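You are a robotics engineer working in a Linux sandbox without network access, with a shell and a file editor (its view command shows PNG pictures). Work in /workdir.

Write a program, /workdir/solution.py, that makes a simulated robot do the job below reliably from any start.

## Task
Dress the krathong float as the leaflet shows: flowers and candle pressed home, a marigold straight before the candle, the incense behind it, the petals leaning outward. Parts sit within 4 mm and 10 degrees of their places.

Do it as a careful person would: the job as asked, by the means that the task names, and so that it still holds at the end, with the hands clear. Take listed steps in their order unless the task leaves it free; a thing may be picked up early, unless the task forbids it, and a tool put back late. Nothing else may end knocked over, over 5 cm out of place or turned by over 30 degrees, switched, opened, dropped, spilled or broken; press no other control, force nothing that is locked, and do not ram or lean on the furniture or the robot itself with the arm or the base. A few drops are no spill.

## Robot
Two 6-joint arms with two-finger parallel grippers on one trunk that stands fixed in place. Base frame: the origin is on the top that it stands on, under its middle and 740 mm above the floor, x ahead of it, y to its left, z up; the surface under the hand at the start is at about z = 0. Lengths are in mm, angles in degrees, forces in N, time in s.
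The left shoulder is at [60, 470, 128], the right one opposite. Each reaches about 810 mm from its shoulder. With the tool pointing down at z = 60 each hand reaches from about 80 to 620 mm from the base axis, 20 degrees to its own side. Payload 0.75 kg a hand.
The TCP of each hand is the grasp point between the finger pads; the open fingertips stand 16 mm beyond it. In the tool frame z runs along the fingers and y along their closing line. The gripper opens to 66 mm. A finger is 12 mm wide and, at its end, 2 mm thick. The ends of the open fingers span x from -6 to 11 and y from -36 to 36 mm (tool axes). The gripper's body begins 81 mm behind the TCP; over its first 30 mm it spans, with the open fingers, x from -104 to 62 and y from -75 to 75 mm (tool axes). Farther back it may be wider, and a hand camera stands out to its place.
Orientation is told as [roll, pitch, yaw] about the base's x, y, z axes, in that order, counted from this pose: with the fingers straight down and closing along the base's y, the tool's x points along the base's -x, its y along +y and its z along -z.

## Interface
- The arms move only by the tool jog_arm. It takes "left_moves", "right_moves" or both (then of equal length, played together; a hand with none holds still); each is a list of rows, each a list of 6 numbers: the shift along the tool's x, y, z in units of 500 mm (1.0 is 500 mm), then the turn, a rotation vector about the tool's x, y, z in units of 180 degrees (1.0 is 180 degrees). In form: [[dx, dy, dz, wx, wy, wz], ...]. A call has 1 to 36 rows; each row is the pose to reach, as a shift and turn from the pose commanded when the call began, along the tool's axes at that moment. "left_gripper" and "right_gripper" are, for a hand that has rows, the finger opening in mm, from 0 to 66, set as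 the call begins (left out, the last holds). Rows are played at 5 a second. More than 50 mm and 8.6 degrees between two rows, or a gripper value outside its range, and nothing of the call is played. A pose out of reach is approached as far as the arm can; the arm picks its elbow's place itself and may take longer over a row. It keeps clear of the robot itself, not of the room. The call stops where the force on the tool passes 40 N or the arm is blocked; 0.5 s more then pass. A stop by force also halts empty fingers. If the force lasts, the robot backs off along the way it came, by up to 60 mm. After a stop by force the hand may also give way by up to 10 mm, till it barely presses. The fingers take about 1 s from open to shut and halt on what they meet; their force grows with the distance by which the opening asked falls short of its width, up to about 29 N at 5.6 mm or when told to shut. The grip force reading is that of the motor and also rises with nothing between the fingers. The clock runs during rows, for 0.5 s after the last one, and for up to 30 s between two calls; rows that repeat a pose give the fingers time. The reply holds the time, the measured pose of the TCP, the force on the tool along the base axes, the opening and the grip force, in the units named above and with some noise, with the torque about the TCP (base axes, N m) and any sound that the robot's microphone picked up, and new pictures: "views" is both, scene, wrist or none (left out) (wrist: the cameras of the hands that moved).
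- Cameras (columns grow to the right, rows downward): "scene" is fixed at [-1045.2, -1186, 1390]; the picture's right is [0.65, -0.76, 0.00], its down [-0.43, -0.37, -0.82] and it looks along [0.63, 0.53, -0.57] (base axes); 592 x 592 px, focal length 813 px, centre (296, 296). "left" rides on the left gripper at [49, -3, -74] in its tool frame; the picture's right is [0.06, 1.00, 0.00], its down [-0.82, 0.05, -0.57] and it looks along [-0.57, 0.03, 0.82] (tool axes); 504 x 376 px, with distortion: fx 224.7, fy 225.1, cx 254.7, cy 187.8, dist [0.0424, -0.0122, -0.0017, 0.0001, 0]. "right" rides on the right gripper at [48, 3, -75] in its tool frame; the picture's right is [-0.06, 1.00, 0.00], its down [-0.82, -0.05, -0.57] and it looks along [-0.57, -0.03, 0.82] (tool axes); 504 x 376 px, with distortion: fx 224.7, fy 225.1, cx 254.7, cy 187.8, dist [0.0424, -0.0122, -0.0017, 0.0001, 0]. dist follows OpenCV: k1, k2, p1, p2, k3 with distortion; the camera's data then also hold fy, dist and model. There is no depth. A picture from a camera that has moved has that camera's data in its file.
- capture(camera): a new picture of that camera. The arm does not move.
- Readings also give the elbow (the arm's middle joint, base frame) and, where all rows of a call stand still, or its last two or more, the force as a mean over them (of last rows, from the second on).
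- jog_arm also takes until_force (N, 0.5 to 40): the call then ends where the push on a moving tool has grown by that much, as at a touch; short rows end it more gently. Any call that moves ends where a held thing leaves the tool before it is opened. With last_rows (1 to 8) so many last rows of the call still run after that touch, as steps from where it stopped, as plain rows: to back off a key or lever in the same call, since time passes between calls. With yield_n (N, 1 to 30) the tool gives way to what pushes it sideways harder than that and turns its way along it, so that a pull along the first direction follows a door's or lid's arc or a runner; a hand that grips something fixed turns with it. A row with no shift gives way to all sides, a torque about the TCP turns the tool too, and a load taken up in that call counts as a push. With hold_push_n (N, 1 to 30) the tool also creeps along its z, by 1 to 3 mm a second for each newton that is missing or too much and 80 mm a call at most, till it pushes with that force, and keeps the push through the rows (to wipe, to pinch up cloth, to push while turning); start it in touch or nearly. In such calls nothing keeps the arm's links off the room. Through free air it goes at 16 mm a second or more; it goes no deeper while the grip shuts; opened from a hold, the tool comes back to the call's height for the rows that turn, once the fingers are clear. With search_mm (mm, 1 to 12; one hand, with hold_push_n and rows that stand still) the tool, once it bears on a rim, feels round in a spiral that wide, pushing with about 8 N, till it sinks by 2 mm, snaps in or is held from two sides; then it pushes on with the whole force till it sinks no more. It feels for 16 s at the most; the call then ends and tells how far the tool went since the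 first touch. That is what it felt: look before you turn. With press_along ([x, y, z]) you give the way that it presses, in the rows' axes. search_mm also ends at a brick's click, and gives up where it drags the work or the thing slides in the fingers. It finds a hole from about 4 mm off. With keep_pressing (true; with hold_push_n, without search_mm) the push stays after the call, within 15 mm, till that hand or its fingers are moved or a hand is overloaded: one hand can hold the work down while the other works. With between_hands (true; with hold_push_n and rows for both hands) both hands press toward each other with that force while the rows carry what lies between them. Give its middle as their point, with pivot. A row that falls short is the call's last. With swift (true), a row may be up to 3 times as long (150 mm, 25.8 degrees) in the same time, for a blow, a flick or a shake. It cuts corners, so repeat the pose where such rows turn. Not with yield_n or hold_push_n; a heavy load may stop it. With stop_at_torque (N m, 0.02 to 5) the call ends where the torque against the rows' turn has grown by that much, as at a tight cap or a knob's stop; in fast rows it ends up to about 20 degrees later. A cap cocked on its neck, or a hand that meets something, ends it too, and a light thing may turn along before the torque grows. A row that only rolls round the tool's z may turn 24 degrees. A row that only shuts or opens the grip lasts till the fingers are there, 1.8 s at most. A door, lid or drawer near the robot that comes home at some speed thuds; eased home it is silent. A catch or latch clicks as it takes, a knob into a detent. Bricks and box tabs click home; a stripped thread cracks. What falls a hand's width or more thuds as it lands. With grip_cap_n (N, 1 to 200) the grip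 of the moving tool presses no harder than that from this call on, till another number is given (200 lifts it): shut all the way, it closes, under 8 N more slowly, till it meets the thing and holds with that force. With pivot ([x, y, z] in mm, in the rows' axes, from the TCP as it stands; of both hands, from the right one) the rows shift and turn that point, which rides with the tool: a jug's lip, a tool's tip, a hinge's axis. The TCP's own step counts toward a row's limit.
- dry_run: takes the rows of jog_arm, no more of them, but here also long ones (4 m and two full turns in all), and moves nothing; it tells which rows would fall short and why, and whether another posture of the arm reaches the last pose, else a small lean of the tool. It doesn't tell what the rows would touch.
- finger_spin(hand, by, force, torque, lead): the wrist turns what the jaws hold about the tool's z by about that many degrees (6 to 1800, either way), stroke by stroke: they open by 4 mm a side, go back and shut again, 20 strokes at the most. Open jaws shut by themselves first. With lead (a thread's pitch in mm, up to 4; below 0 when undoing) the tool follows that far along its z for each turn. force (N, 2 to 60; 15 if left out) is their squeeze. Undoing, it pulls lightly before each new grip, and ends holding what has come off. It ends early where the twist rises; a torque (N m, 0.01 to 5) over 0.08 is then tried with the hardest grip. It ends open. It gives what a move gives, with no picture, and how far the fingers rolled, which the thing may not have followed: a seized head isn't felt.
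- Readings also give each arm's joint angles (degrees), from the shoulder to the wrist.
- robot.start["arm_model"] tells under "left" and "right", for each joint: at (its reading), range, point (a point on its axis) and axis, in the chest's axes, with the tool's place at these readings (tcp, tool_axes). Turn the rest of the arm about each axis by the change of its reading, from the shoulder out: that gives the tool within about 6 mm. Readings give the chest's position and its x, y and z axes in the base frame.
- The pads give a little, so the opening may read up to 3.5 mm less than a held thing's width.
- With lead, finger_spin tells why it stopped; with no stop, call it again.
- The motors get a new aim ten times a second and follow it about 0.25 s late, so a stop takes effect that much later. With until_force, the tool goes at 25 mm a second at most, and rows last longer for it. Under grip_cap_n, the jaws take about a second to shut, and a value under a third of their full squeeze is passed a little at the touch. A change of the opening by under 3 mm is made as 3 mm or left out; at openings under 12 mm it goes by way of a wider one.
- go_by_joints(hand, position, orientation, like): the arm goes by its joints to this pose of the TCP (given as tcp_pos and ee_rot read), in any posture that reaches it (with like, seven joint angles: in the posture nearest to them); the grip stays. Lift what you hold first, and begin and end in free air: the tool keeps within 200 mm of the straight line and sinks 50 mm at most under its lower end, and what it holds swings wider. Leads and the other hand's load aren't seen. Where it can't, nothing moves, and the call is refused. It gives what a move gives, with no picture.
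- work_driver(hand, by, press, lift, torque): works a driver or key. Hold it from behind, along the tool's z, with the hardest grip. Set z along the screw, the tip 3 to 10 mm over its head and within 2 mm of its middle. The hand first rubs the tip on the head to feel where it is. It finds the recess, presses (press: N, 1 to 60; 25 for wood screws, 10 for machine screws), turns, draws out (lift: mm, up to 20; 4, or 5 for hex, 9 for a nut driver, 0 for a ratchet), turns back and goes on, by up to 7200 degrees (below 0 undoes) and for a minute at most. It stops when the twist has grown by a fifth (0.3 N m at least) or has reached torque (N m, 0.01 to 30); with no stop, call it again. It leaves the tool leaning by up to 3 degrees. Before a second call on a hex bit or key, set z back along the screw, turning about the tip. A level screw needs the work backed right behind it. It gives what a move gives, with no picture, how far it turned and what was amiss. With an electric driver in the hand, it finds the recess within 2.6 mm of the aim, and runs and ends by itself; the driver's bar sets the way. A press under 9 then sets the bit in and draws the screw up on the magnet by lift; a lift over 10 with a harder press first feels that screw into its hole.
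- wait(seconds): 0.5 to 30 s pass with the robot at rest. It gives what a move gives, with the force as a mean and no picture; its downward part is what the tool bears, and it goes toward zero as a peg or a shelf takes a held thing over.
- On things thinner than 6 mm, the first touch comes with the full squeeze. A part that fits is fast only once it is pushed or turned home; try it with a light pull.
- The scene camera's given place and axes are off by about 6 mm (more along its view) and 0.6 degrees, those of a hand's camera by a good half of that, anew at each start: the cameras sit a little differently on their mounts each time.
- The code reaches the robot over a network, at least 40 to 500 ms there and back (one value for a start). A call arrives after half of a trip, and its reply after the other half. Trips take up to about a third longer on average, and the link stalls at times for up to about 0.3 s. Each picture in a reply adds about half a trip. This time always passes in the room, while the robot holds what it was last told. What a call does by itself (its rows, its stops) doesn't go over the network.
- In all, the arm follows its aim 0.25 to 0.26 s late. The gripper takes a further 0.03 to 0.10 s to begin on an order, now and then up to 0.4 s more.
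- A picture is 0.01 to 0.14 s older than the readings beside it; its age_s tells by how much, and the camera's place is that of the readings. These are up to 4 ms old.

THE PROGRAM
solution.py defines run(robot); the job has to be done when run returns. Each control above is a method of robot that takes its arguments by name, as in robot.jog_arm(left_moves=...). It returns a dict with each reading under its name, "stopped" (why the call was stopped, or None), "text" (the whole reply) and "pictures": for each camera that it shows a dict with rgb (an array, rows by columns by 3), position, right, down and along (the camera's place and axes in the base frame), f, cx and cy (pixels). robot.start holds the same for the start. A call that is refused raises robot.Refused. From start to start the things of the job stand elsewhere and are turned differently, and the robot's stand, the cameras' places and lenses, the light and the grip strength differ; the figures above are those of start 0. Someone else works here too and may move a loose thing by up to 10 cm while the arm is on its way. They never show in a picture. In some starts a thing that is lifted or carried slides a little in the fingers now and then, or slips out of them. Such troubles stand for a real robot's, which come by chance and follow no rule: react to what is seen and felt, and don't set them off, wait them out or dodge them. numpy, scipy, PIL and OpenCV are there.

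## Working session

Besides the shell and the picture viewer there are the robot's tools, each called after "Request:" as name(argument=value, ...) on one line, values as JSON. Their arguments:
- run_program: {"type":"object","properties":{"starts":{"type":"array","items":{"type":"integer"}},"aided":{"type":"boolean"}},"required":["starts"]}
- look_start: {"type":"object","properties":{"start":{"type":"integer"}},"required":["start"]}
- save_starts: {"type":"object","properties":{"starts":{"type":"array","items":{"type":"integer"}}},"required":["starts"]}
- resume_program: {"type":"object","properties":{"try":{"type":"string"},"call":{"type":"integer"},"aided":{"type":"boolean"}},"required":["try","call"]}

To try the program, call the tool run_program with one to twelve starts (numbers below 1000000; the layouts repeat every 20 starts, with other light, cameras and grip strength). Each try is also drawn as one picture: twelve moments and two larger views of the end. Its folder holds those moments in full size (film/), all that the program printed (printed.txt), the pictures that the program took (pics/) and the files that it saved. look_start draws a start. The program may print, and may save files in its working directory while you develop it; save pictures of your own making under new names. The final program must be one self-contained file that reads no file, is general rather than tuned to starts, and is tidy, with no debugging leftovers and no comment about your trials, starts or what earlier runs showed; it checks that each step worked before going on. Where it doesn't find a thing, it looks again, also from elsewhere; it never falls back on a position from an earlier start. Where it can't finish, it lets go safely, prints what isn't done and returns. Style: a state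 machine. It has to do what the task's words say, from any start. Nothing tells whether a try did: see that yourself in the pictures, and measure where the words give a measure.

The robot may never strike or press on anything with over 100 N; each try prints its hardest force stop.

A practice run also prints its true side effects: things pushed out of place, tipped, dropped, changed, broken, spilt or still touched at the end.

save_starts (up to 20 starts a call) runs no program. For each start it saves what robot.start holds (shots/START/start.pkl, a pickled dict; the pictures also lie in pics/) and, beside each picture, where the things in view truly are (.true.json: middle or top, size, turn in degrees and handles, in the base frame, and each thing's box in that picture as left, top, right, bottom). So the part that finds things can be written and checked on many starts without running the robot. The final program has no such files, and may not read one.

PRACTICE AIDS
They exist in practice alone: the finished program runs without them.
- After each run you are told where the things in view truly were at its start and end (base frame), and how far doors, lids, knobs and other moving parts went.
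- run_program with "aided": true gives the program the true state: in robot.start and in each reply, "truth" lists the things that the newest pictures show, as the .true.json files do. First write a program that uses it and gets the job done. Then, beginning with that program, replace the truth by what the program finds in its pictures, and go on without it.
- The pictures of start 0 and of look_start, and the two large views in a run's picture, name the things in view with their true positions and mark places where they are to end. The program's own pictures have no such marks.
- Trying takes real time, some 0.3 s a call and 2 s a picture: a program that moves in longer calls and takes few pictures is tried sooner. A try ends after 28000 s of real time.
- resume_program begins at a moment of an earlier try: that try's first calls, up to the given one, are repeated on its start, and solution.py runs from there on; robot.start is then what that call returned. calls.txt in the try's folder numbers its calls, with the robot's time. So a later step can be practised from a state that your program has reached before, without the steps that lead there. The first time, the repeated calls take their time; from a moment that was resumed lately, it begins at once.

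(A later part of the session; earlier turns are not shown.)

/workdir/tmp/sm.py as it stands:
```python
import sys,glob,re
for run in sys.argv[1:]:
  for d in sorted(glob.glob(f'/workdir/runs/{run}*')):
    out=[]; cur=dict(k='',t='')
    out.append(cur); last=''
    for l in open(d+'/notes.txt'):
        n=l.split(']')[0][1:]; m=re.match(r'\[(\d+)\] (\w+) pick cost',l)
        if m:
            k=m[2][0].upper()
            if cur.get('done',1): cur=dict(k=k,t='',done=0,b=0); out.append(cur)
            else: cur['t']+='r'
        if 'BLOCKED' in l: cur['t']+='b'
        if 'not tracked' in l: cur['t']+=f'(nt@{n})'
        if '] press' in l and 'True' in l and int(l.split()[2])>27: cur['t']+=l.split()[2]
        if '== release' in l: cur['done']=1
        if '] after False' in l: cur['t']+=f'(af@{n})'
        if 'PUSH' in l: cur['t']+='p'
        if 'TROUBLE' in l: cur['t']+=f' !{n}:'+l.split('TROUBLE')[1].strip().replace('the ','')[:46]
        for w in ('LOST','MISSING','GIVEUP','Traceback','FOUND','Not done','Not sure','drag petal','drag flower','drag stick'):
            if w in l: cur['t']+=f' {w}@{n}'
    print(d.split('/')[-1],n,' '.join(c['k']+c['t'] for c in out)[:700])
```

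Request:
run_program(starts=[72,73,74,75,76,77,78,79,80,89,90,82], aided=true)

```text
start 72: the program ran to its end; ended at 1004 s after 579 calls; force stops 0; side effects: none; picture: runs/043_start72/film.png
truly, at the start (base frame, mm): banana trunk slice middle [404.0, 121.0, 18.0], turned 151.0 degrees; folded leaf petal middle [269.0, 394.0, 50.0], turned -87.0 degrees; folded leaf petal middle [274.0, 304.0, 50.0], turned -87.0 degrees; folded leaf petal middle [327.0, 397.0, 50.0], turned -87.0 degrees; folded leaf petal middle [331.0, 307.0, 50.0], turned -87.0 degrees; folded leaf petal middle [385.0, 400.0, 50.0], turned -87.0 degrees; folded leaf petal middle [389.0, 310.0, 50.0], turned -87.0 degrees; folded leaf petal middle [443.0, 402.0, 50.0], turned -87.0 degrees; folded leaf petal middle [447.0, 313.0, 50.0], turned -87.0 degrees; incense stick middle [237.0, -242.0, 74.0], turned -89.0 degrees; incense stick middle [287.0, -241.0, 74.0], turned -89.0 degrees; incense stick middle [337.0, -241.0, 74.0], turned -89.0 degrees; marigold flower middle [296.0, -73.0, 28.0], turned -80.0 degrees; globe amaranth flower middle [305.0, -127.0, 27.0], turned -80.0 degrees; marigold flower middle [350.0, -63.0, 28.0], turned -80.0 degrees; globe amaranth flower middle [359.0, -117.0, 27.0], turned -80.0 degrees
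truly, at the end (base frame, mm): banana trunk slice middle [249.0, 107.0, 18.0], turned 135.0 degrees; folded leaf petal middle [215.0, 27.0, 60.0], turned -23.0 degrees; folded leaf petal middle [329.0, 74.0, 60.0], turned 67.0 degrees; folded leaf petal middle [169.0, 74.0, 60.0], turned -68.0 degrees; folded leaf petal middle [168.0, 140.0, 60.0], turned -113.0 degrees; folded leaf petal middle [282.0, 27.0, 60.0], turned 22.0 degrees; folded leaf petal middle [329.0, 140.0, 60.0], turned 112.0 degrees; folded leaf petal middle [216.0, 188.0, 60.0], turned -158.0 degrees; folded leaf petal middle [283.0, 187.0, 60.0], turned 157.0 degrees; incense stick middle [236.0, 90.0, 84.0], turned 98.0 degrees; incense stick middle [230.0, 114.0, 84.0], turned 67.0 degrees; incense stick middle [252.0, 82.0, 84.0], turned 142.0 degrees; marigold flower middle [211.0, 145.0, 38.0], turned -124.0 degrees; globe amaranth flower middle [302.0, 107.0, 37.0], turned 159.0 degrees; marigold flower middle [286.0, 145.0, 38.0], turned -54.0 degrees; globe amaranth flower middle [249.0, 160.0, 37.0], turned -75.0 degrees
[578] == choose
[578] == finish

start 73: the program ran to its end; ended at 987 s after 643 calls; force stops 0; side effects: none; picture: runs/043_start73/film.png
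truly, at the start (base frame, mm): banana trunk slice middle [321.0, 42.0, 18.0], turned -29.0 degrees; folded leaf petal middle [239.0, 386.0, 50.0], turned -118.0 degrees; folded leaf petal middle [196.0, 307.0, 50.0], turned -118.0 degrees; folded leaf petal middle [290.0, 359.0, 50.0], turned -118.0 degrees; folded leaf petal middle [248.0, 279.0, 50.0], turned -118.0 degrees; folded leaf petal middle [341.0, 332.0, 50.0], turned -118.0 degrees; folded leaf petal middle [299.0, 252.0, 50.0], turned -118.0 degrees; folded leaf petal middle [392.0, 304.0, 50.0], turned -118.0 degrees; folded leaf petal middle [350.0, 225.0, 50.0], turned -118.0 degrees; incense stick middle [385.0, -346.0, 74.0], turned -83.0 degrees; incense stick middle [435.0, -340.0, 74.0], turned -83.0 degrees; incense stick middle [484.0, -334.0, 74.0], turned -83.0 degrees; marigold flower middle [257.0, -175.0, 28.0], turned -92.0 degrees; marigold flower middle [312.0, -177.0, 28.0], turned -92.0 degrees; globe amaranth flower middle [310.0, -232.0, 27.0], turned -92.0 degrees; marigold flower middle [367.0, -179.0, 28.0], turned -92.0 degrees
truly, at the end (base frame, mm): banana trunk slice middle [234.0, 122.0, 18.0], turned -31.0 degrees; folded leaf petal middle [221.0, 36.0, 60.0], turned -8.0 degrees; folded leaf petal middle [164.0, 70.0, 60.0], turned -53.0 degrees; folded leaf petal middle [285.0, 52.0, 60.0], turned 37.0 degrees; folded leaf petal middle [148.0, 134.0, 60.0], turned -98.0 degrees; folded leaf petal middle [303.0, 174.0, 60.0], turned 127.0 degrees; folded leaf petal middle [320.0, 109.0, 60.0], turned 82.0 degrees; folded leaf petal middle [247.0, 208.0, 60.0], turned 172.0 degrees; folded leaf petal middle [182.0, 191.0, 60.0], turned -143.0 degrees; incense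 stick middle [228.0, 142.0, 84.0], turned 4.0 degrees; incense stick middle [241.0, 135.0, 84.0], turned 142.0 degrees; incense stick middle [258.0, 126.0, 84.0], turned 52.0 degrees; marigold flower middle [261.0, 167.0, 38.0], turned -158.0 degrees; globe amaranth flower middle [182.0, 109.0, 37.0], turned 121.0 degrees; marigold flower middle [279.0, 95.0, 38.0], turned -114.0 degrees; globe amaranth flower middle [285.0, 135.0, 37.0], turned 84.0 degrees
[641] == choose
[641] == finish

start 74: the program ran to its end; ended at 1072 s after 692 calls; force stops 0; side effects: none; picture: runs/043_start74/film.png
truly, at the start (base frame, mm): banana trunk slice middle [255.0, 78.0, 18.0], turned 104.0 degrees; folded leaf petal middle [205.0, 431.0, 50.0], turned -106.0 degrees; folded leaf petal middle [180.0, 344.0, 50.0], turned -106.0 degrees; folded leaf petal middle [261.0, 414.0, 50.0], turned -106.0 degrees; folded leaf petal middle [236.0, 328.0, 50.0], turned -106.0 degrees; folded leaf petal middle [317.0, 398.0, 50.0], turned -106.0 degrees; folded leaf petal middle [292.0, 312.0, 50.0], turned -106.0 degrees; folded leaf petal middle [372.0, 382.0, 50.0], turned -106.0 degrees; folded leaf petal middle [347.0, 296.0, 50.0], turned -106.0 degrees; incense stick middle [275.0, -270.0, 74.0], turned -99.0 degrees; incense stick middle [324.0, -277.0, 74.0], turned -99.0 degrees; incense stick middle [374.0, -285.0, 74.0], turned -99.0 degrees; marigold flower middle [264.0, -72.0, 28.0], turned -95.0 degrees; globe amaranth flower middle [260.0, -127.0, 27.0], turned -95.0 degrees; marigold flower middle [319.0, -77.0, 28.0], turned -95.0 degrees; globe amaranth flower middle [315.0, -132.0, 27.0], turned -95.0 degrees
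truly, at the end (base frame, mm): banana trunk slice middle [227.0, 100.0, 18.0], turned 102.0 degrees; folded leaf petal middle [210.0, 15.0, 60.0], turned -11.0 degrees; folded leaf petal middle [155.0, 51.0, 60.0], turned -56.0 degrees; folded leaf petal middle [276.0, 29.0, 60.0], turned 34.0 degrees; folded leaf petal middle [142.0, 116.0, 60.0], turned -101.0 degrees; folded leaf petal middle [299.0, 149.0, 60.0], turned 124.0 degrees; folded leaf petal middle [312.0, 83.0, 60.0], turned 79.0 degrees; folded leaf petal middle [244.0, 186.0, 60.0], turned 169.0 degrees; folded leaf petal middle [178.0, 172.0, 60.0], turned -146.0 degrees; incense stick middle [219.0, 84.0, 84.0], turned -146.0 degrees; incense stick middle [209.0, 101.0, 84.0], turned 168.0 degrees; incense stick middle [210.0, 113.0, 84.0], turned 160.0 degrees; marigold flower middle [217.0, 152.0, 38.0], turned -180.0 degrees; globe amaranth flower middle [256.0, 145.0, 37.0], turned -162.0 degrees; marigold flower middle [175.0, 90.0, 38.0], turned 50.0 degrees; globe amaranth flower middle [198.0, 56.0, 37.0], turned -45.0 degrees
[690] == choose
[690] == finish

start 75: the program ran to its end; ended at 1072 s after 584 calls; force stops 0; side effects: none; picture: runs/043_start75/film.png
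truly, at the start (base frame, mm): banana trunk slice middle [216.0, 136.0, 18.0], turned 109.0 degrees; folded leaf petal middle [194.0, 407.0, 50.0], turned -84.0 degrees; folded leaf petal middle [204.0, 318.0, 50.0], turned -84.0 degrees; folded leaf petal middle [252.0, 414.0, 50.0], turned -84.0 degrees; folded leaf petal middle [261.0, 324.0, 50.0], turned -84.0 degrees; folded leaf petal middle [309.0, 420.0, 50.0], turned -84.0 degrees; folded leaf petal middle [319.0, 330.0, 50.0], turned -84.0 degrees; folded leaf petal middle [367.0, 426.0, 50.0], turned -84.0 degrees; folded leaf petal middle [377.0, 337.0, 50.0], turned -84.0 degrees; incense stick middle [273.0, -232.0, 74.0], turned -73.0 degrees; incense stick middle [321.0, -217.0, 74.0], turned -73.0 degrees; marigold flower middle [182.0, -50.0, 28.0], turned -83.0 degrees; globe amaranth flower middle [189.0, -104.0, 27.0], turned -83.0 degrees; marigold flower middle [237.0, -43.0, 28.0], turned -83.0 degrees; globe amaranth flower middle [243.0, -98.0, 27.0], turned -83.0 degrees; marigold flower middle [291.0, -36.0, 28.0], turned -83.0 degrees
truly, at the end (base frame, mm): banana trunk slice middle [235.0, 95.0, 18.0], turned 111.0 degrees; folded leaf petal middle [233.0, 8.0, 60.0], turned -1.0 degrees; folded leaf petal middle [296.0, 33.0, 60.0], turned 44.0 degrees; folded leaf petal middle [173.0, 35.0, 60.0], turned -46.0 degrees; folded leaf petal middle [322.0, 94.0, 60.0], turned 89.0 degrees; folded leaf petal middle [148.0, 96.0, 60.0], turned -91.0 degrees; folded leaf petal middle [298.0, 155.0, 60.0], turned 134.0 degrees; folded leaf petal middle [175.0, 158.0, 60.0], turned -136.0 degrees; folded leaf petal middle [237.0, 182.0, 60.0], turned 179.0 degrees; incense stick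 middle [231.0, 77.0, 84.0], turned -104.0 degrees; incense stick middle [219.0, 91.0, 84.0], turned -151.0 degrees; incense stick middle [218.0, 111.0, 84.0], turned -179.0 degrees; marigold flower middle [216.0, 144.0, 38.0], turned -171.0 degrees; globe amaranth flower middle [257.0, 143.0, 37.0], turned -152.0 degrees; marigold flower middle [186.0, 76.0, 38.0], turned 64.0 degrees; globe amaranth flower middle [214.0, 46.0, 37.0], turned -37.0 degrees
[583] == choose
[583] == finish

start 76: the program ran to its end; ended at 802 s after 555 calls; force stops 0; side effects: none; picture: runs/043_start76/film.png
truly, at the start (base frame, mm): banana trunk slice middle [230.0, -2.0, 18.0], turned -7.0 degrees; folded leaf petal middle [284.0, 389.0, 50.0], turned -115.0 degrees; folded leaf petal middle [247.0, 308.0, 50.0], turned -115.0 degrees; folded leaf petal middle [337.0, 365.0, 50.0], turned -115.0 degrees; folded leaf petal middle [299.0, 283.0, 50.0], turned -115.0 degrees; folded leaf petal middle [390.0, 340.0, 50.0], turned -115.0 degrees; folded leaf petal middle [352.0, 259.0, 50.0], turned -115.0 degrees; folded leaf petal middle [442.0, 316.0, 50.0], turned -115.0 degrees; folded leaf petal middle [404.0, 234.0, 50.0], turned -115.0 degrees; incense stick middle [377.0, -355.0, 74.0], turned -100.0 degrees; incense stick middle [426.0, -364.0, 74.0], turned -100.0 degrees; incense stick middle [476.0, -372.0, 74.0], turned -100.0 degrees; marigold flower middle [190.0, -173.0, 28.0], turned -79.0 degrees; globe amaranth flower middle [200.0, -227.0, 27.0], turned -79.0 degrees; marigold flower middle [244.0, -163.0, 28.0], turned -79.0 degrees; globe amaranth flower middle [254.0, -217.0, 27.0], turned -79.0 degrees
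truly, at the end (base frame, mm): banana trunk slice middle [233.0, 1.0, 18.0], turned -8.0 degrees; folded leaf petal middle [284.0, 389.0, 50.0], turned -115.0 degrees; folded leaf petal middle [247.0, 308.0, 50.0], turned -115.0 degrees; folded leaf petal middle [337.0, 365.0, 50.0], turned -115.0 degrees; folded leaf petal middle [299.0, 283.0, 50.0], turned -115.0 degrees; folded leaf petal middle [390.0, 340.0, 50.0], turned -115.0 degrees; folded leaf petal middle [352.0, 259.0, 50.0], turned -115.0 degrees; folded leaf petal middle [442.0, 316.0, 50.0], turned -115.0 degrees; folded leaf petal middle [404.0, 234.0, 50.0], turned -115.0 degrees; incense stick middle [231.0, -475.0, 3.0], turned -98.0 degrees; incense stick middle [427.0, -365.0, 74.0], turned -100.0 degrees; incense stick middle [476.0, -373.0, 74.0], turned -100.0 degrees; marigold flower middle [241.0, 54.0, 38.0], turned -135.0 degrees; globe amaranth flower middle [191.0, -31.0, 37.0], turned 109.0 degrees; marigold flower middle [226.0, -51.0, 38.0], turned 171.0 degrees; globe amaranth flower middle [265.0, -41.0, 37.0], turned 112.0 degrees
[555] Not done: 8 x petal not set in the slice.
[555] Gave up: a part does not go in.

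start 77: the program ran to its end; ended at 850 s after 566 calls; force stops 0; side effects: none; picture: runs/043_start77/film.png
truly, at the start (base frame, mm): banana trunk slice middle [299.0, 20.0, 18.0], turned -117.0 degrees; folded leaf petal middle [312.0, 302.0, 50.0], turned -68.0 degrees; folded leaf petal middle [346.0, 219.0, 50.0], turned -68.0 degrees; folded leaf petal middle [366.0, 324.0, 50.0], turned -68.0 degrees; folded leaf petal middle [400.0, 240.0, 50.0], turned -68.0 degrees; folded leaf petal middle [420.0, 345.0, 50.0], turned -68.0 degrees; folded leaf petal middle [453.0, 262.0, 50.0], turned -68.0 degrees; folded leaf petal middle [474.0, 367.0, 50.0], turned -68.0 degrees; folded leaf petal middle [507.0, 284.0, 50.0], turned -68.0 degrees; incense stick middle [363.0, -314.0, 74.0], turned -115.0 degrees; incense stick middle [408.0, -336.0, 74.0], turned -115.0 degrees; incense stick middle [453.0, -357.0, 74.0], turned -115.0 degrees; marigold flower middle [203.0, -153.0, 28.0], turned -90.0 degrees; globe amaranth flower middle [203.0, -208.0, 27.0], turned -90.0 degrees; marigold flower middle [258.0, -153.0, 28.0], turned -90.0 degrees; globe amaranth flower middle [258.0, -208.0, 27.0], turned -90.0 degrees
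truly, at the end (base frame, mm): banana trunk slice middle [232.0, 106.0, 18.0], turned -115.0 degrees; folded leaf petal middle [291.0, 43.0, 60.0], turned 43.0 degrees; folded leaf petal middle [168.0, 47.0, 60.0], turned -47.0 degrees; folded leaf petal middle [145.0, 110.0, 60.0], turned -92.0 degrees; folded leaf petal middle [295.0, 166.0, 60.0], turned 133.0 degrees; folded leaf petal middle [173.0, 170.0, 60.0], turned -137.0 degrees; folded leaf petal middle [235.0, 193.0, 60.0], turned 178.0 degrees; folded leaf petal middle [228.0, 20.0, 60.0], turned -2.0 degrees; incense stick middle [248.0, 115.0, 84.0], turned 80.0 degrees; incense stick middle [246.0, 97.0, 84.0], turned 58.0 degrees; incense stick middle [238.0, 88.0, 84.0], turned -137.0 degrees; marigold flower middle [184.0, 129.0, 38.0], turned -126.0 degrees; globe amaranth flower middle [282.0, 125.0, 37.0], turned 180.0 degrees; marigold flower middle [210.0, 58.0, 38.0], turned -86.0 degrees; globe amaranth flower middle [250.0, 57.0, 37.0], turned 9.0 degrees; marigold flower middle [254.0, 155.0, 38.0], turned -143.0 degrees
[564] == choose
[564] == finish

start 78: the program ran to its end; ended at 1062 s after 563 calls; force stops 0; side effects: none; picture: runs/043_start78/film.png
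truly, at the start (base frame, mm): banana trunk slice middle [193.0, 91.0, 18.0], turned -69.0 degrees; folded leaf petal middle [182.0, 396.0, 50.0], turned -84.0 degrees; folded leaf petal middle [191.0, 307.0, 50.0], turned -84.0 degrees; folded leaf petal middle [240.0, 402.0, 50.0], turned -84.0 degrees; folded leaf petal middle [249.0, 313.0, 50.0], turned -84.0 degrees; folded leaf petal middle [298.0, 408.0, 50.0], turned -84.0 degrees; folded leaf petal middle [307.0, 318.0, 50.0], turned -84.0 degrees; folded leaf petal middle [355.0, 414.0, 50.0], turned -84.0 degrees; folded leaf petal middle [364.0, 324.0, 50.0], turned -84.0 degrees; incense stick middle [192.0, -291.0, 74.0], turned -127.0 degrees; incense stick middle [232.0, -321.0, 74.0], turned -127.0 degrees; marigold flower middle [162.0, -81.0, 28.0], turned -88.0 degrees; globe amaranth flower middle [165.0, -136.0, 27.0], turned -88.0 degrees; marigold flower middle [217.0, -79.0, 28.0], turned -88.0 degrees; globe amaranth flower middle [220.0, -134.0, 27.0], turned -88.0 degrees; marigold flower middle [272.0, -77.0, 28.0], turned -88.0 degrees
truly, at the end (base frame, mm): banana trunk slice middle [240.0, 116.0, 18.0], turned -61.0 degrees; folded leaf petal middle [186.0, 47.0, 60.0], turned -38.0 degrees; folded leaf petal middle [154.0, 106.0, 60.0], turned -83.0 degrees; folded leaf petal middle [250.0, 30.0, 60.0], turned 7.0 degrees; folded leaf petal middle [171.0, 169.0, 60.0], turned -128.0 degrees; folded leaf petal middle [308.0, 62.0, 60.0], turned 52.0 degrees; folded leaf petal middle [294.0, 184.0, 60.0], turned 142.0 degrees; folded leaf petal middle [326.0, 126.0, 60.0], turned 97.0 degrees; folded leaf petal middle [229.0, 202.0, 60.0], turned -173.0 degrees; incense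 stick middle [245.0, 137.0, 84.0], turned 82.0 degrees; incense stick middle [253.0, 128.0, 84.0], turned 97.0 degrees; incense stick middle [256.0, 108.0, 84.0], turned 63.0 degrees; marigold flower middle [214.0, 162.0, 38.0], turned -138.0 degrees; globe amaranth flower middle [291.0, 102.0, 37.0], turned -121.0 degrees; marigold flower middle [266.0, 70.0, 38.0], turned -71.0 degrees; globe amaranth flower middle [189.0, 130.0, 37.0], turned 2.0 degrees
[561] == choose
[561] == finish

start 79: the program ran to its end; ended at 1046 s after 617 calls; force stops 0; side effects: none; picture: runs/043_start79/film.png
truly, at the start (base frame, mm): banana trunk slice middle [360.0, 90.0, 18.0], turned -121.0 degrees; folded leaf petal middle [244.0, 347.0, 50.0], turned -69.0 degrees; folded leaf petal middle [276.0, 263.0, 50.0], turned -69.0 degrees; folded leaf petal middle [298.0, 368.0, 50.0], turned -69.0 degrees; folded leaf petal middle [330.0, 284.0, 50.0], turned -69.0 degrees; folded leaf petal middle [352.0, 389.0, 50.0], turned -69.0 degrees; folded leaf petal middle [384.0, 305.0, 50.0], turned -69.0 degrees; folded leaf petal middle [411.0, 397.0, 28.0], turned -68.0 degrees; folded leaf petal middle [438.0, 326.0, 50.0], turned -69.0 degrees; incense stick middle [350.0, -291.0, 74.0], turned -71.0 degrees; incense stick middle [397.0, -275.0, 74.0], turned -71.0 degrees; incense stick middle [445.0, -259.0, 74.0], turned -71.0 degrees; marigold flower middle [223.0, -119.0, 28.0], turned -87.0 degrees; globe amaranth flower middle [226.0, -174.0, 27.0], turned -87.0 degrees; marigold flower middle [277.0, -116.0, 28.0], turned -87.0 degrees; globe amaranth flower middle [280.0, -171.0, 27.0], turned -87.0 degrees
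truly, at the end (base frame, mm): banana trunk slice middle [237.0, 103.0, 18.0], turned -117.0 degrees; folded leaf petal middle [230.0, 16.0, 60.0], turned -5.0 degrees; folded leaf petal middle [170.0, 47.0, 60.0], turned -50.0 degrees; folded leaf petal middle [150.0, 109.0, 60.0], turned -95.0 degrees; folded leaf petal middle [323.0, 95.0, 60.0], turned 85.0 degrees; folded leaf petal middle [304.0, 158.0, 60.0], turned 130.0 degrees; folded leaf petal middle [181.0, 169.0, 60.0], turned -140.0 degrees; folded leaf petal middle [293.0, 36.0, 60.0], turned 40.0 degrees; folded leaf petal middle [245.0, 189.0, 60.0], turned 175.0 degrees; incense stick middle [257.0, 92.0, 84.0], turned -140.0 degrees; incense stick middle [254.0, 116.0, 84.0], turned -80.0 degrees; incense stick middle [243.0, 79.0, 84.0], turned -95.0 degrees; marigold flower middle [261.0, 150.0, 38.0], turned 123.0 degrees; globe amaranth flower middle [186.0, 86.0, 37.0], turned 124.0 degrees; marigold flower middle [213.0, 55.0, 38.0], turned 73.0 degrees; globe amaranth flower middle [287.0, 119.0, 37.0], turned -1.0 degrees
[616] == choose
[616] == finish

start 80: the program ran to its end; ended at 1025 s after 638 calls; force stops 0; side effects: krathong petal broken; picture: runs/043_start80/film.png
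truly, at the start (base frame, mm): banana trunk slice middle [354.0, 21.0, 18.0], turned -28.0 degrees; folded leaf petal middle [256.0, 346.0, 28.0], turned 93.0 degrees; folded leaf petal middle [244.0, 240.0, 50.0], turned -90.0 degrees; folded leaf petal middle [302.0, 330.0, 50.0], turned -90.0 degrees; folded leaf petal middle [302.0, 240.0, 50.0], turned -90.0 degrees; folded leaf petal middle [360.0, 330.0, 50.0], turned -90.0 degrees; folded leaf petal middle [360.0, 240.0, 50.0], turned -90.0 degrees; folded leaf petal middle [418.0, 330.0, 50.0], turned -90.0 degrees; folded leaf petal middle [418.0, 240.0, 50.0], turned -90.0 degrees; incense stick middle [360.0, -359.0, 74.0], turned -61.0 degrees; incense stick middle [403.0, -335.0, 74.0], turned -61.0 degrees; incense stick middle [447.0, -311.0, 74.0], turned -61.0 degrees; marigold flower middle [241.0, -152.0, 28.0], turned -98.0 degrees; globe amaranth flower middle [233.0, -207.0, 27.0], turned -98.0 degrees; marigold flower middle [296.0, -161.0, 28.0], turned -98.0 degrees; globe amaranth flower middle [288.0, -215.0, 27.0], turned -98.0 degrees
truly, at the end (base frame, mm): banana trunk slice middle [219.0, 100.0, 18.0], turned -39.0 degrees; folded leaf petal middle [259.0, 23.0, 60.0], turned 28.0 degrees; folded leaf petal middle [194.0, 17.0, 60.0], turned -17.0 degrees; folded leaf petal middle [136.0, 124.0, 60.0], turned -107.0 degrees; folded leaf petal middle [143.0, 58.0, 60.0], turned -62.0 degrees; folded leaf petal middle [296.0, 140.0, 60.0], turned 118.0 degrees; folded leaf petal middle [302.0, 74.0, 60.0], turned 73.0 degrees; folded leaf petal middle [245.0, 183.0, 60.0], turned 163.0 degrees; folded leaf petal middle [178.0, 176.0, 60.0], turned -152.0 degrees; incense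 stick middle [210.0, 119.0, 84.0], turned 158.0 degrees; incense stick middle [229.0, 117.0, 84.0], turned -35.0 degrees; incense stick middle [244.0, 96.0, 84.0], turned -17.0 degrees; marigold flower middle [178.0, 133.0, 38.0], turned -157.0 degrees; globe amaranth flower middle [272.0, 105.0, 37.0], turned -115.0 degrees; marigold flower middle [260.0, 66.0, 38.0], turned -122.0 degrees; globe amaranth flower middle [224.0, 47.0, 37.0], turned 18.0 degrees
[637] == choose
[637] == finish

start 89: the program ran to its end; ended at 920 s after 582 calls; force stops 0; side effects: none; picture: runs/043_start89/film.png
truly, at the start (base frame, mm): banana trunk slice middle [207.0, 30.0, 18.0], turned 23.0 degrees; folded leaf petal middle [203.0, 334.0, 50.0], turned -101.0 degrees; folded leaf petal middle [186.0, 245.0, 50.0], turned -101.0 degrees; folded leaf petal middle [260.0, 323.0, 50.0], turned -101.0 degrees; folded leaf petal middle [243.0, 234.0, 50.0], turned -101.0 degrees; folded leaf petal middle [317.0, 312.0, 50.0], turned -101.0 degrees; folded leaf petal middle [300.0, 224.0, 50.0], turned -101.0 degrees; folded leaf petal middle [374.0, 302.0, 50.0], turned -101.0 degrees; folded leaf petal middle [357.0, 213.0, 50.0], turned -101.0 degrees; incense stick middle [201.0, -312.0, 74.0], turned -91.0 degrees; incense stick middle [251.0, -313.0, 74.0], turned -91.0 degrees; incense stick middle [301.0, -313.0, 74.0], turned -91.0 degrees; marigold flower middle [179.0, -183.0, 28.0], turned -74.0 degrees; globe amaranth flower middle [194.0, -236.0, 27.0], turned -74.0 degrees; marigold flower middle [232.0, -168.0, 28.0], turned -74.0 degrees; globe amaranth flower middle [247.0, -221.0, 27.0], turned -74.0 degrees
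truly, at the end (base frame, mm): banana trunk slice middle [223.0, 97.0, 18.0], turned 22.0 degrees; folded leaf petal middle [223.0, 10.0, 60.0], turned -1.0 degrees; folded leaf petal middle [284.0, 35.0, 60.0], turned 44.0 degrees; folded leaf petal middle [162.0, 36.0, 60.0], turned -46.0 degrees; folded leaf petal middle [136.0, 97.0, 60.0], turned -91.0 degrees; folded leaf petal middle [163.0, 159.0, 60.0], turned -136.0 degrees; folded leaf petal middle [310.0, 96.0, 60.0], turned 89.0 degrees; folded leaf petal middle [225.0, 184.0, 60.0], turned 179.0 degrees; folded leaf petal middle [285.0, 158.0, 60.0], turned 134.0 degrees; incense stick middle [200.0, 104.0, 84.0], turned 123.0 degrees; incense stick middle [220.0, 114.0, 84.0], turned 85.0 degrees; incense stick middle [233.0, 112.0, 84.0], turned 101.0 degrees; marigold flower middle [272.0, 117.0, 38.0], turned 98.0 degrees; globe amaranth flower middle [175.0, 118.0, 37.0], turned 179.0 degrees; marigold flower middle [243.0, 48.0, 38.0], turned 59.0 degrees; globe amaranth flower middle [203.0, 48.0, 37.0], turned 46.0 degrees
[581] == choose
[581] == finish

start 90: the program ran to its end; ended at 937 s after 572 calls; force stops 0; side effects: none; picture: runs/043_start90/film.png
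truly, at the start (base frame, mm): banana trunk slice middle [222.0, -13.0, 18.0], turned 89.0 degrees; folded leaf petal middle [328.0, 276.0, 50.0], turned -99.0 degrees; folded leaf petal middle [314.0, 187.0, 50.0], turned -99.0 degrees; folded leaf petal middle [385.0, 268.0, 50.0], turned -99.0 degrees; folded leaf petal middle [372.0, 179.0, 50.0], turned -99.0 degrees; folded leaf petal middle [442.0, 259.0, 50.0], turned -99.0 degrees; folded leaf petal middle [429.0, 170.0, 50.0], turned -99.0 degrees; folded leaf petal middle [500.0, 250.0, 50.0], turned -99.0 degrees; folded leaf petal middle [486.0, 161.0, 50.0], turned -99.0 degrees; incense stick middle [368.0, -369.0, 74.0], turned -63.0 degrees; incense stick middle [413.0, -346.0, 74.0], turned -63.0 degrees; incense stick middle [458.0, -323.0, 74.0], turned -63.0 degrees; marigold flower middle [282.0, -180.0, 28.0], turned -79.0 degrees; globe amaranth flower middle [293.0, -234.0, 27.0], turned -79.0 degrees; marigold flower middle [336.0, -170.0, 28.0], turned -79.0 degrees; globe amaranth flower middle [347.0, -223.0, 27.0], turned -79.0 degrees
truly, at the end (base frame, mm): banana trunk slice middle [143.0, 172.0, 18.0], turned 77.0 degrees; folded leaf petal middle [58.0, 156.0, 60.0], turned -80.0 degrees; folded leaf petal middle [214.0, 122.0, 60.0], turned 55.0 degrees; folded leaf petal middle [193.0, 243.0, 60.0], turned 145.0 degrees; folded leaf petal middle [229.0, 186.0, 60.0], turned 100.0 degrees; folded leaf petal middle [129.0, 257.0, 60.0], turned -170.0 degrees; folded leaf petal middle [72.0, 221.0, 60.0], turned -125.0 degrees; folded leaf petal middle [158.0, 86.0, 60.0], turned 10.0 degrees; folded leaf petal middle [93.0, 101.0, 60.0], turned -35.0 degrees; incense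 stick middle [131.0, 155.0, 84.0], turned 159.0 degrees; incense stick middle [122.0, 174.0, 84.0], turned 95.0 degrees; incense stick middle [132.0, 194.0, 84.0], turned 70.0 degrees; marigold flower middle [155.0, 223.0, 38.0], turned -179.0 degrees; globe amaranth flower middle [188.0, 200.0, 37.0], turned 102.0 degrees; marigold flower middle [92.0, 183.0, 38.0], turned -2.0 degrees; globe amaranth flower middle [115.0, 216.0, 37.0], turned -41.0 degrees
[571] == choose
[571] == finish

start 82: the program ran to its end; ended at 959 s after 570 calls; force stops 0; side effects: none; picture: runs/043_start82/film.png
truly, at the start (base frame, mm): banana trunk slice middle [270.0, 68.0, 18.0], turned 80.0 degrees; folded leaf petal middle [181.0, 343.0, 50.0], turned -101.0 degrees; folded leaf petal middle [165.0, 254.0, 50.0], turned -101.0 degrees; folded leaf petal middle [239.0, 332.0, 50.0], turned -101.0 degrees; folded leaf petal middle [222.0, 243.0, 50.0], turned -101.0 degrees; folded leaf petal middle [296.0, 321.0, 50.0], turned -101.0 degrees; folded leaf petal middle [279.0, 233.0, 50.0], turned -101.0 degrees; folded leaf petal middle [353.0, 311.0, 50.0], turned -101.0 degrees; folded leaf petal middle [336.0, 222.0, 50.0], turned -101.0 degrees; incense stick middle [259.0, -296.0, 74.0], turned -67.0 degrees; incense stick middle [305.0, -277.0, 74.0], turned -67.0 degrees; incense stick middle [351.0, -257.0, 74.0], turned -67.0 degrees; marigold flower middle [258.0, -122.0, 28.0], turned -89.0 degrees; globe amaranth flower middle [259.0, -177.0, 27.0], turned -89.0 degrees; marigold flower middle [313.0, -121.0, 28.0], turned -89.0 degrees; globe amaranth flower middle [314.0, -176.0, 27.0], turned -89.0 degrees
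truly, at the end (base frame, mm): banana trunk slice middle [211.0, 87.0, 18.0], turned 68.0 degrees; folded leaf petal middle [211.0, 1.0, 60.0], turned 1.0 degrees; folded leaf petal middle [273.0, 26.0, 60.0], turned 46.0 degrees; folded leaf petal middle [151.0, 25.0, 60.0], turned -44.0 degrees; folded leaf petal middle [124.0, 86.0, 60.0], turned -89.0 degrees; folded leaf petal middle [149.0, 148.0, 60.0], turned -134.0 degrees; folded leaf petal middle [298.0, 88.0, 60.0], turned 91.0 degrees; folded leaf petal middle [272.0, 149.0, 60.0], turned 136.0 degrees; folded leaf petal middle [211.0, 174.0, 60.0], turned -179.0 degrees; incense stick middle [190.0, 77.0, 84.0], turned 106.0 degrees; incense stick middle [197.0, 93.0, 84.0], turned 57.0 degrees; incense stick middle [210.0, 107.0, 84.0], turned 45.0 degrees; marigold flower middle [231.0, 137.0, 38.0], turned -173.0 degrees; globe amaranth flower middle [232.0, 39.0, 37.0], turned 123.0 degrees; marigold flower middle [162.0, 107.0, 38.0], turned -124.0 degrees; globe amaranth flower middle [260.0, 108.0, 37.0], turned 85.0 degrees
[568] == choose
[568] == finish
```

```bash
cd /workdir/tmp && python sm.py 043_start76 | tail -70
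```

```text
043_start76 555  Mbb M M M A Ab A Abb C Ibbbbbbbbbbbbbbbbbbbb GIVEUP@550 LOST@553 Not done@555 Not done@555
```

```bash
cd /workdir/tmp && python sm.py 043_start80 | tail -60; python sm.py 043_start77 | tail -14
```

```text
043_start80 637  Mb M31 M M35 A A A A C I Ib I FOUND@382 !393:left arm stopped: stopped in row 6 (left hand) LOST@396 FOUND@410 P P P P P P P
043_start77 564  M M M M A A A A Cb I I I P P P P P P P P
```

```bash
cd /workdir && grep -n "incense pick" runs/043_start76/notes.txt | head; awk '/incense pick/{f=1} f' runs/043_start76/notes.txt | head -150 | cut -c1-200
```

```text
523:[311] incense pick cost 0.02 [ 388.1 -352.5    4. ] [ 32.6  12.9 104.  -23.2  80.6 131.6] 91.12
[311] incense pick cost 0.02 [ 388.1 -352.5    4. ] [ 32.6  12.9 104.  -23.2  80.6 131.6] 91.12
[313] agree 71 71 0 251 256
[313] stick rack [ 415.4 -359.5] -7.6 trim [ 3.5 -1.3 -1.1] n 251 doubt [0.4, 0.65, 0.49, 0.25, 0.15, 0.19]
[313] moved [ 2.5 -3.7  0.   0.   0.   0.1] shown 0.87
[316] creep [ 1.3  0.4 -0.2] left over [-1.2 -0.  -0.4]
[317] width 3.8 [ 0.   0.7 -0.5 -0.2  1.3 -0.2]
[317] == draw_out
[319] rise [-2.5  0.1 -1.4  0.9  0.2  0. ] [0.2 0.2 0.2 0.3 0.2 0.2] 237
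[320] == carry
[320] place cost 0.02 seat 9 [ 56.5  35.8  60.6  28.3  86.1 -96.4]
[323] agree 168.5 26 63 6 0 0.0
[323] slice [250.7   4.6] -6.3 trim [-5.4  0.6  0.1] n 201 doubt [1.14, 1.07, 0.42, 0.37, 0.42, 0.45]
[323] in hand [ 0.8 -0.3 -0.2  0.2 -0.3 -0. ] slide 0.0 55 63 [-0.  0.]
[323] off [-4.4 -1.3 22.5] turn [0.9 0.8 1. ]
[323] == align
[325] agree 164.0 27 66 6 0 0.0
[325] slice [251.1   4.4] -6.0 trim [-5.1  0.7  0. ] n 196 doubt [0.67, 0.63, 0.32, 0.22, 0.23, 0.41]
[325] in hand [ 0.5 -0.3 -0.2  0.2 -0.4 -0. ] slide 0.0 48 56 [-0.  0.]
[325] off [-0.7  1.1 15.4] turn [ 0.2  0.1 -0.3]
[326] creep [ 0.7 -0.2 -0.1] left over [1.1 1.  1.9]
[327] creep [ 0.3 -0.1 -0.4] left over [ 0.4  0.6 -1.3]
[328] agree 160.0 28 66 4 0 0.0
[328] slice [250.7   4.4] -6.2 trim [-4.3  0.7  0. ] n 208 doubt [0.59, 0.58, 0.32, 0.21, 0.22, 0.36]
[328] in hand [ 0.6 -0.2 -0.2  0.2 -0.5 -0. ] slide 0.0 54 66 [0. 0.]
[328] off [ 0.5 -0.2  6.2] turn [-0.8  0.5  0.1]
[328] == enter
[329] creep [ 1.1  0.1 -0.3] left over [ 0.1 -0.2 -1.2]
[329] probe [-0.1  0.2 -2.3] [-2.3 -4.2 -0.5]
[330] probe [-0.2  0.5 -3.6] [-0.7 -1.3  1.9]
[330] entered [-0.2  0.5 -3.6] [-0.7 -1.3  1.9]
[330] == sink
[331] sunk -5.69 [ 0.4 -0.1  4.9] 3.8
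[332] sunk -5.94 [ 3.1  5.2 11.5] 3.8
[332] == back_off
[332] BLOCKED
[335] agree 165.5 30 64 6 0 0.0
[335] slice [251.4   5.4] -6.0 trim [-4.7  0.7 -0.1] n 205 doubt [0.79, 0.72, 0.37, 0.25, 0.26, 0.47]
[335] in hand [ 0.   0.  -0.2  0.   2.6 -0. ] slide 0.0 54 68 [ 0. -0.]
[335] off [ 1.1  1.3 23. ] turn [-1.9 -0.6 -0.5]
[335] == align
[337] agree 161.0 28 63 6 0 0.0
[337] slice [251.9   5. ] -6.0 trim [-4.6  0.7 -0.1] n 198 doubt [0.72, 0.65, 0.33, 0.22, 0.24, 0.43]
[337] in hand [-0.1 -0.1 -0.  -0.1  2.5 -0. ] slide 0.0 54 64 [-0. -0.]
[337] off [-1.1  1.1 17.5] turn [ 0.5 -0.3  0.2]
[338] creep [ 0.9 -0.3 -0.2] left over [ 1.8 -0.3  0. ]
[339] creep [ 0.4 -0.4 -0.3] left over [-0.7 -0.6 -1. ]
[340] agree 157.0 27 65 4 0 0.0
[340] slice [251.7   4.6] -5.8 trim [-4.   0.7 -0.1] n 194 doubt [0.59, 0.6, 0.31, 0.22, 0.23, 0.36]
[340] in hand [-0.2 -0.1 -0.2  0.   1.7 -0. ] slide 0.0 51 64 [-0. -0.]
[340] off [1.1 1.7 5.5] turn [-0.1  0.3 -0.4]
[340] == enter
[341] creep [ 1.  -0.   0.1] left over [1.7 1.1 0.7]
[341] probe [-1.7 -1.1 -4.2] [-5.  -5.9 -0.6]
[341] entered [-1.7 -1.1 -4.2] [-5.  -5.9 -0.6]
[341] == sink
[342] sunk -5.98 [5.4 6.7 9. ] 3.8
[342] == back_off
[342] BLOCKED
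[345] agree 162.5 27 62 6 0 0.0
[345] slice [252.3   5.3] -5.8 trim [-4.8  0.7 -0.2] n 206 doubt [0.8, 0.73, 0.37, 0.24, 0.26, 0.45]
[345] in hand [ 0.5  0.   0.   0.   1.4 -0. ] slide 0.0 55 69 [ 0. -0.]
[345] off [ 0.1 -1.6 24.6] turn [-1.1 -0.2 -0.6]
[345] == align
[347] agree 163.0 28 62 6 0 0.0
[347] slice [252.2   4.9] -5.6 trim [-4.5  0.7 -0.2] n 196 doubt [0.68, 0.6, 0.32, 0.21, 0.22, 0.42]
[347] in hand [ 0.5  0.1  0.  -0.   1.3 -0. ] slide 0.0 57 67 [ 0. -0.]
[347] off [-2.6  1.1 17. ] turn [-0.1  0.1 -0.1]
[348] creep [ 0.8 -0.6 -0.3] left over [ 1.1  0.2 -0.8]
[349] creep [ 0.5 -0.2 -0.3] left over [ 0.  -1.3 -0.9]
[350] agree 153.5 26 64 4 0 0.0
[350] slice [251.7   4.6] -5.7 trim [-3.5  0.7 -0.2] n 190 doubt [0.62, 0.59, 0.31, 0.22, 0.22, 0.41]
[350] in hand [ 0.2  0.1 -0.   0.1  0.7 -0. ] slide 0.0 49 61 [ 0. -0.]
[350] off [0.5 2.3 5.9] turn [-0.5  0.5 -0.1]
[350] == enter
[351] creep [ 1.  -0.3  0.2] left over [ 0.3 -0.4 -1.7]
[351] probe [-0.3 -0.1 -1.8] [0.2 0.4 2.1]
[352] probe [-0.7 -1.5 -5.7] [-6.1 -6.6  1.1]
[352] entered [-0.7 -1.5 -5.7] [-6.1 -6.6  1.1]
[352] == sink
[353] sunk -5.73 [5.1 6.9 8.4] 3.8
[353] == back_off
[353] BLOCKED
[355] == carry
[355] place cost 0.02 seat 9 [ 55.4  33.3  65.5  30.6  80.4 -91.8]
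[357] agree 134.0 24 59 4 0 0.0
[357] slice [252.    5.5] -6.5 trim [-4.8  0.7 -0.4] n 171 doubt [1.18, 1.04, 0.74, 0.34, 0.36, 0.67]
[357] in hand [ 0.1  0.1  0.  -0.4  1.9 -0. ] slide 0.0 59 69 [-0. -0.]
[357] off [ 0.6 -1.3 32.4] turn [-0.8 -1.9  1.2]
[357] == align
[359] agree 138.0 23 58 6 0 0.0
[359] slice [252.    4.7] -6.6 trim [-4.1  0.7 -0.3] n 175 doubt [0.79, 0.76, 0.43, 0.26, 0.26, 0.44]
[359] in hand [ 0.3  0.1 -0.1 -0.3  1.7 -0. ] slide 0.0 64 70 [-0. -0.]
[359] off [ 0.2  1.1 17.5] turn [ 0.1 -0.1  0.1]
[360] creep [ 0.9 -0.1 -0.1] left over [ 0.5 -1.6 -1.6]
[361] creep [ 0.6 -0.3  0. ] left over [0.8 1.1 2.1]
[362] agree 137.5 23 61 4 0 0.0
[362] slice [251.7   4. ] -6.2 trim [-3.8  0.7 -0.3] n 175 doubt [0.71, 0.66, 0.33, 0.25, 0.25, 0.5]
[362] in hand [ 0.2  0.2 -0.1 -0.3  1.4  0. ] slide 0.0 59 73 [ 0. -0.]
[362] off [-0.5 -0.3  2.1] turn [-1.   0.9 -0.4]
[362] == enter
[363] creep [ 0.6 -0.  -0.5] left over [1.5 0.6 0.1]
[363] probe [-0.9  0.1 -3.6] [-3.6 -4.4 -0.5]
[363] entered [-0.9  0.1 -3.6] [-3.6 -4.4 -0.5]
[363] == sink
[364] sunk -6.04 [4.9 6.5 9.4] 3.7
[364] == back_off
[364] BLOCKED
[367] agree 135.5 24 55 5 0 0.0
[367] slice [252.3   5.2] -6.4 trim [-4.1  0.7 -0.3] n 169 doubt [0.98, 0.86, 0.61, 0.28, 0.28, 0.61]
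[367] in hand [-0.  -0.   0.1 -0.1  1.3 -0. ] slide 0.0 56 62 [ 0. -0.]
[367] off [ 2.1  0.1 25.5] turn [-1.1 -0.  -1.4]
[367] == align
[369] agree 136.5 23 56 5 0 0.0
[369] slice [251.7   5.1] -6.5 trim [-3.9  0.7 -0.3] n 174 doubt [0.75, 0.71, 0.43, 0.24, 0.24, 0.45]
[369] in hand [ 0.4 -0.   0.  -0.1  1.4 -0. ] slide 0.0 62 72 [-0. -0.]
[369] off [-1.   0.3 16.4] turn [-0.1 -0.2  0.6]
[370] creep [ 0.8 -0.2 -0.3] left over [ 1.  -0.9 -2.6]
[371] creep [ 0.7 -0.3 -0.2] left over [0.6 1.1 2.3]
[372] agree 128.0 23 61 4 0 0.0
[372] slice [252.5   3.8] -7.0 trim [-3.8  0.7 -0.3] n 160 doubt [0.87, 0.76, 0.35, 0.24, 0.25, 0.6]
[372] in hand [ 0.1  0.   0.  -0.   0.8 -0. ] slide 0.0 52 67 [-0. -0.]
[372] off [-1.2  0.8  2.1] turn [-0.8  0.6  0.9]
[372] == enter
[373] creep [ 0.5 -0.3 -0.2] left over [1.9 1.6 1.6]
[373] probe [-1.9 -1.6 -5.1] [-4.7 -7.8 -1. ]
[373] entered [-1.9 -1.6 -5.1] [-4.7 -7.8 -1. ]
[373] == sink
[374] sunk -5.94 [2.8 2.2 6. ] 3.7
[375] sunk -6.25 [ 4.7  5.  10. ] 3.6
[375] == back_off
[375] BLOCKED
[378] agree 134.0 23 57 4 0 0.0
[378] slice [252.3   5.5] -6.5 trim [-4.2  0.7 -0.3] n 169 doubt [1.01, 0.9, 0.61, 0.28, 0.29, 0.63]
[378] in hand [ 0.   0.  -0.1 -0.3  2.  -0. ] slide 0.0 56 68 [-0. -0.]
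[378] off [-0.6 -2.3 27.1] turn [-1.9 -0.3  0.8]
[378] == align
[380] agree 131.0 23 56 5 0 0.0
[380] slice [251.9   4.9] -6.7 trim [-3.6  0.7 -0.2] n 167 doubt [0.76, 0.74, 0.46, 0.25, 0.25, 0.43]
[380] in hand [-0.  -0.  -0.1 -0.1  1.6 -0. ] slide 0.0 59 69 [-0. -0.]
[380] off [-1.1 -0.1 14.2] turn [-0.2  0.1  0.5]
[381] creep [ 0.5 -0.2 -0.3] left over [ 0.6 -1.6 -3.3]
[382] creep [ 0.8 -0.3 -0.1] left over [ 0.3 -0.1  0.1]
[383] agree 126.5 24 57 4 0 0.0
[383] slice [252.4   3.8] -7.1 trim [-3.4  0.7 -0.2] n 161 doubt [0.84, 0.73, 0.35, 0.21, 0.22, 0.6]
[383] in hand [-0.2 -0.  -0.  -0.1  1.7 -0. ] slide 0.0 61 67 [-0. -0.]
[383] off [0.  1.2 4. ] turn [-0.9  0.2  0.7]
[383] == enter
[384] creep [ 0.7 -0.4 -0.1] left over [1.7 1.  1.6]
[384] probe [-0.8 -1.7 -5.1] [-3.3 -4.7 -0.2]
[384] entered [-0.8 -1.7 -5.1] [-3.3 -4.7 -0.2]
```

```bash
cd /workdir && awk '/FOUND/{f=1} f' runs/043_start80/notes.txt | head -70 | cut -c1-260
```

```text
[382] FOUND [261. 349.] 0.0 28.6 1
[384] agree 37 37 0 104 107
[384] petal rack [343.4 289.9] 0.7 trim [0.5 0.  0. ] n 104 doubt [1.48, 1.49, 1.12, 0.41, 0.38, 0.5]
[384] locate [87, 74] 77 0 [-3.9 -0.8  0.1] [ 0.   0.6  2.5 -2.5 -0.3 -0.3]
[386] agree 62 62 0 158 164
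[386] petal rack [344.1 290.6] 0.6 trim [ 0.5  0.4 -0.4] n 158 doubt [0.68, 1.14, 0.84, 0.37, 0.26, 0.24]
[386] locate [86, 75] 76 13 [-3.2  1.9 -2. ] [-0.7  0.6  5.8 -0.7  0.1  0.4]
[386] == take_up
[386] edge grip 0.0 [-32.2 -12.7 142.4   0.   50.3 -35.4]
[388] agree 72 72 0 180 188
[388] petal rack [344.3 291. ] 0.7 trim [ 0.4  0.6 -0.4] n 180 doubt [0.38, 0.82, 0.66, 0.31, 0.17, 0.23]
[388] locate [108, 97] 91 24 [0. 0. 0.] [-1.1 -0.1 -0.3 -0.2  0.2  0.2]
[390] creep [ 2.5  0.4 -0.8] left over [ 0.   0.2 -0.4]
[391] down [-0.  -0.4  0.4  1.1  1.5 -0.1] [-6.2  4.  11.5]
[392] edge width 47.4 [ 1.3 -3.8  0.1  0.8  1.4 -0.2]
[393] TROUBLE the left arm stopped: stopped in row 6 (left hand): the held thing left the tool; the commanded pose is now the measured one False
[393] == recover
[395] == offer
[396] locate [7, 9] 119 35 [ 0.7 -5.9 -0.3] [-1.  -4.8 -3.2  1.  -0.5 -3.3]
[396] LOST [212.1 350.6  96. ]
[396] == choose
[396] == search
[406] agree 65 71 1 154 196
[406] petal rack [340.8 290.3] -0.2 trim [0.7 0.5 0.6] n 154 doubt [1.28, 1.72, 0.85, 0.48, 0.33, 0.24]
[408] agree 72 72 0 201 211
[408] petal rack [341.1 290.7] -0.2 trim [1.4 0.2 0.4] n 201 doubt [0.96, 1.49, 0.58, 0.41, 0.28, 0.2]
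[410] agree 68 68 0 110 116
[410] petal rack [342.1 291. ] -0.3 trim [1.8 0.2 0.2] n 110 doubt [1.38, 1.71, 0.95, 0.47, 0.39, 0.24]
[410] FOUND [243. 346.] 0.0 28.6 1
[412] agree 29 29 0 102 106
[412] petal rack [342.8 291.7] 0.1 trim [1.4 0.1 0.1] n 102 doubt [1.17, 1.45, 1.04, 0.41, 0.31, 0.43]
[412] locate [81, 57] 77 0 [-0.5  3.  -2.6] [ 0.5 -4.6  0.8 -4.1 -0.5  1.2]
[414] agree 46 46 0 112 120
[414] petal rack [343.2 291.6] -0.0 trim [ 0.8  0.2 -0.2] n 112 doubt [0.99, 1.42, 1.0, 0.45, 0.4, 0.32]
[414] locate [70, 61] 75 24 [-4.2  1.7 -3. ] [-0.1  2.1  8.1  0.  -0.5 -0.1]
[414] == take_up
[414] edge grip 0.01 [-35.1 -14.8 144.4   0.   50.4 -39.1]
[416] agree 59 59 0 191 218
[416] petal rack [343.6 292.6] 0.0 trim [ 0.9  0.4 -0.1] n 191 doubt [0.39, 0.75, 0.63, 0.32, 0.17, 0.23]
[416] locate [96, 94] 89 33 [-0.3  2.   0. ] [ 0.4 -1.8  0.5 -0.3 -1.  -0.2]
[418] creep [ 2.7 -0.2 -0.8] left over [-0.  -0.4 -0.7]
[419] down [0.1 0.2 0.7 0.6 1.4 0.4] [-6.6  6.4 14.8]
[420] edge width 43.2 [ 1.2 -4.2  0.3  0.2  1.6  0.2]
[421] == offer
[422] locate [100, 89] 116 35 [2.5 0.3 1.7] [-6.9  0.5 -3.6 -0.2  1.4 -0.7]
[423] == take_over
[425] locate [65, 59] 65 46 [-14.4  11.1  -5.4] [ 7.1 -5.2  7.5  0.2 -2.8 -1.2]
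[427] locate [47, 44] 52 52 [-3.7 -2.7 -2.8] [-0.6  0.7  0.3 -0.3  2.2 -0.6]
[429] locate [42, 49] 57 55 [0.3 0.7 0.2] [ 0.9  0.3  0.2 -0.  -1.6 -0.4]
[432] taken over 4.8 [-0.1  0.4  2.  -0.  -0.2  0.2]
[437] agree 55.5 3 56 5 1 0.41
[437] agree 301.0 73 74 5 0 0.0
[437] slice [247.6  -9.1] -34.7 trim [-0.6 -0.1 -0.3] n 400 doubt [1.63, 1.44, 0.89, 0.47, 0.46, 0.3]
[437] == carry
[437] place cost 0.0 seat 19 [54.4 19.  89.8 10.5 67.5 17.9]
[439] agree 204.0 41 40 0 0 0.0
[439] slice [245.8 -10.2] -34.7 trim [0.6 0.1 0.1] n 303 doubt [0.71, 0.58, 1.1, 0.38, 0.39, 0.27]
[439] in hand [-0.   4.5 -0.3  0.  -0.1  0. ] slide 0.86 31 31 [ 0.1 -0.2  0.2]
[439] off [ 5.9  3.4 28.8] turn [0.  0.5 0.3]
[439] == align
[441] agree 232.5 40 40 1 0 0.0
[441] slice [245.4 -10.4] -34.7 trim [ 0.4 -0.   0.1] n 343 doubt [0.46, 0.36, 0.56, 0.2, 0.2, 0.25]
[441] in hand [-0.1  4.6 -0.4 -0.  -0.2 -0.1] slide 0.88 29 31 [ 0.1 -0.2  0.2]
[441] off [ 0.2  0.  17.5] turn [ 0.  -0.1 -0.3]
[442] creep [ 1.1  0.1 -0.3] left over [-0.6  0.4 -0.1]
[443] creep [ 0.6  0.2 -0.2] left over [0.8 0.3 1.5]
[444] agree 204.5 37 39 1 0 0.0
[444] slice [245.5 -10.3] -34.7 trim [0.5 0.  0.1] n 316 doubt [0.45, 0.36, 0.62, 0.22, 0.21, 0.25]
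[444] in hand [-0.   4.5 -0.3  0.  -0.  -0. ] slide 0.86 28 30 [ 0.1 -0.2  0.2]
[444] off [-0.1 -0.5  3.2] turn [-1.   0.7 -0.4]
```

```bash
cd /workdir/tmp && cat ov.py | head -50; python ov.py 043_start76 3 1.3 - 323 328 335 340 357 362 && echo ok
```

```text
# ov.py RUN cols scale crop|- idx...   (call numbers as in notes) overlays slice seats + held part
from dv import *
L=load(sys.argv[1]); cols=int(sys.argv[2]); sc=float(sys.argv[3]); crop=None if sys.argv[4]=='-' else [int(x) for x in sys.argv[4].split(',')]; ims=[]
for a in sys.argv[5:]:
    plain=a.endswith('p'); n=max(k+1 for k in range(int(a.rstrip('p'))) if 'view' in L[k]); r=L[n-1]; v=getview(r); P=[]
    if not plain:
        S=r['things'][0]
        if S is not None:
            P+=[(v.project(apply(S@s.pose,np.zeros((1,3)))),(0,0,255)) for s in Slice().seats]+[(v.project(apply(S,ring(86.5,36,90))),(0,0,255))]
        for R,F in zip(make_racks(),r['things'][1:]):
            if F is not None and apply(inverse(v.pose@shift(0,0,10)),apply(F,box(*R.half,0,26)))[:,2].min()>0: P.append((v.project(R.outline(v,F)[0]),(255,0,255)))
        if 'part' in r:
            F=v.pose@inverse(r['mount'])@r['part'][1]; P+=[(v.project(silhouette(v,apply(F,KINDS[r['part'][0]].body),6)[0]),(255,255,0)),(v.project(F[:3,3]),(255,0,0))]
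    im=show(v,P,sc,crop=crop); cv2.putText(im,str(n),(4,16),0,.55,(0,255,0),1); ims.append(im)
montage(ims,cols)
(978, 1965, 3)
ok
```

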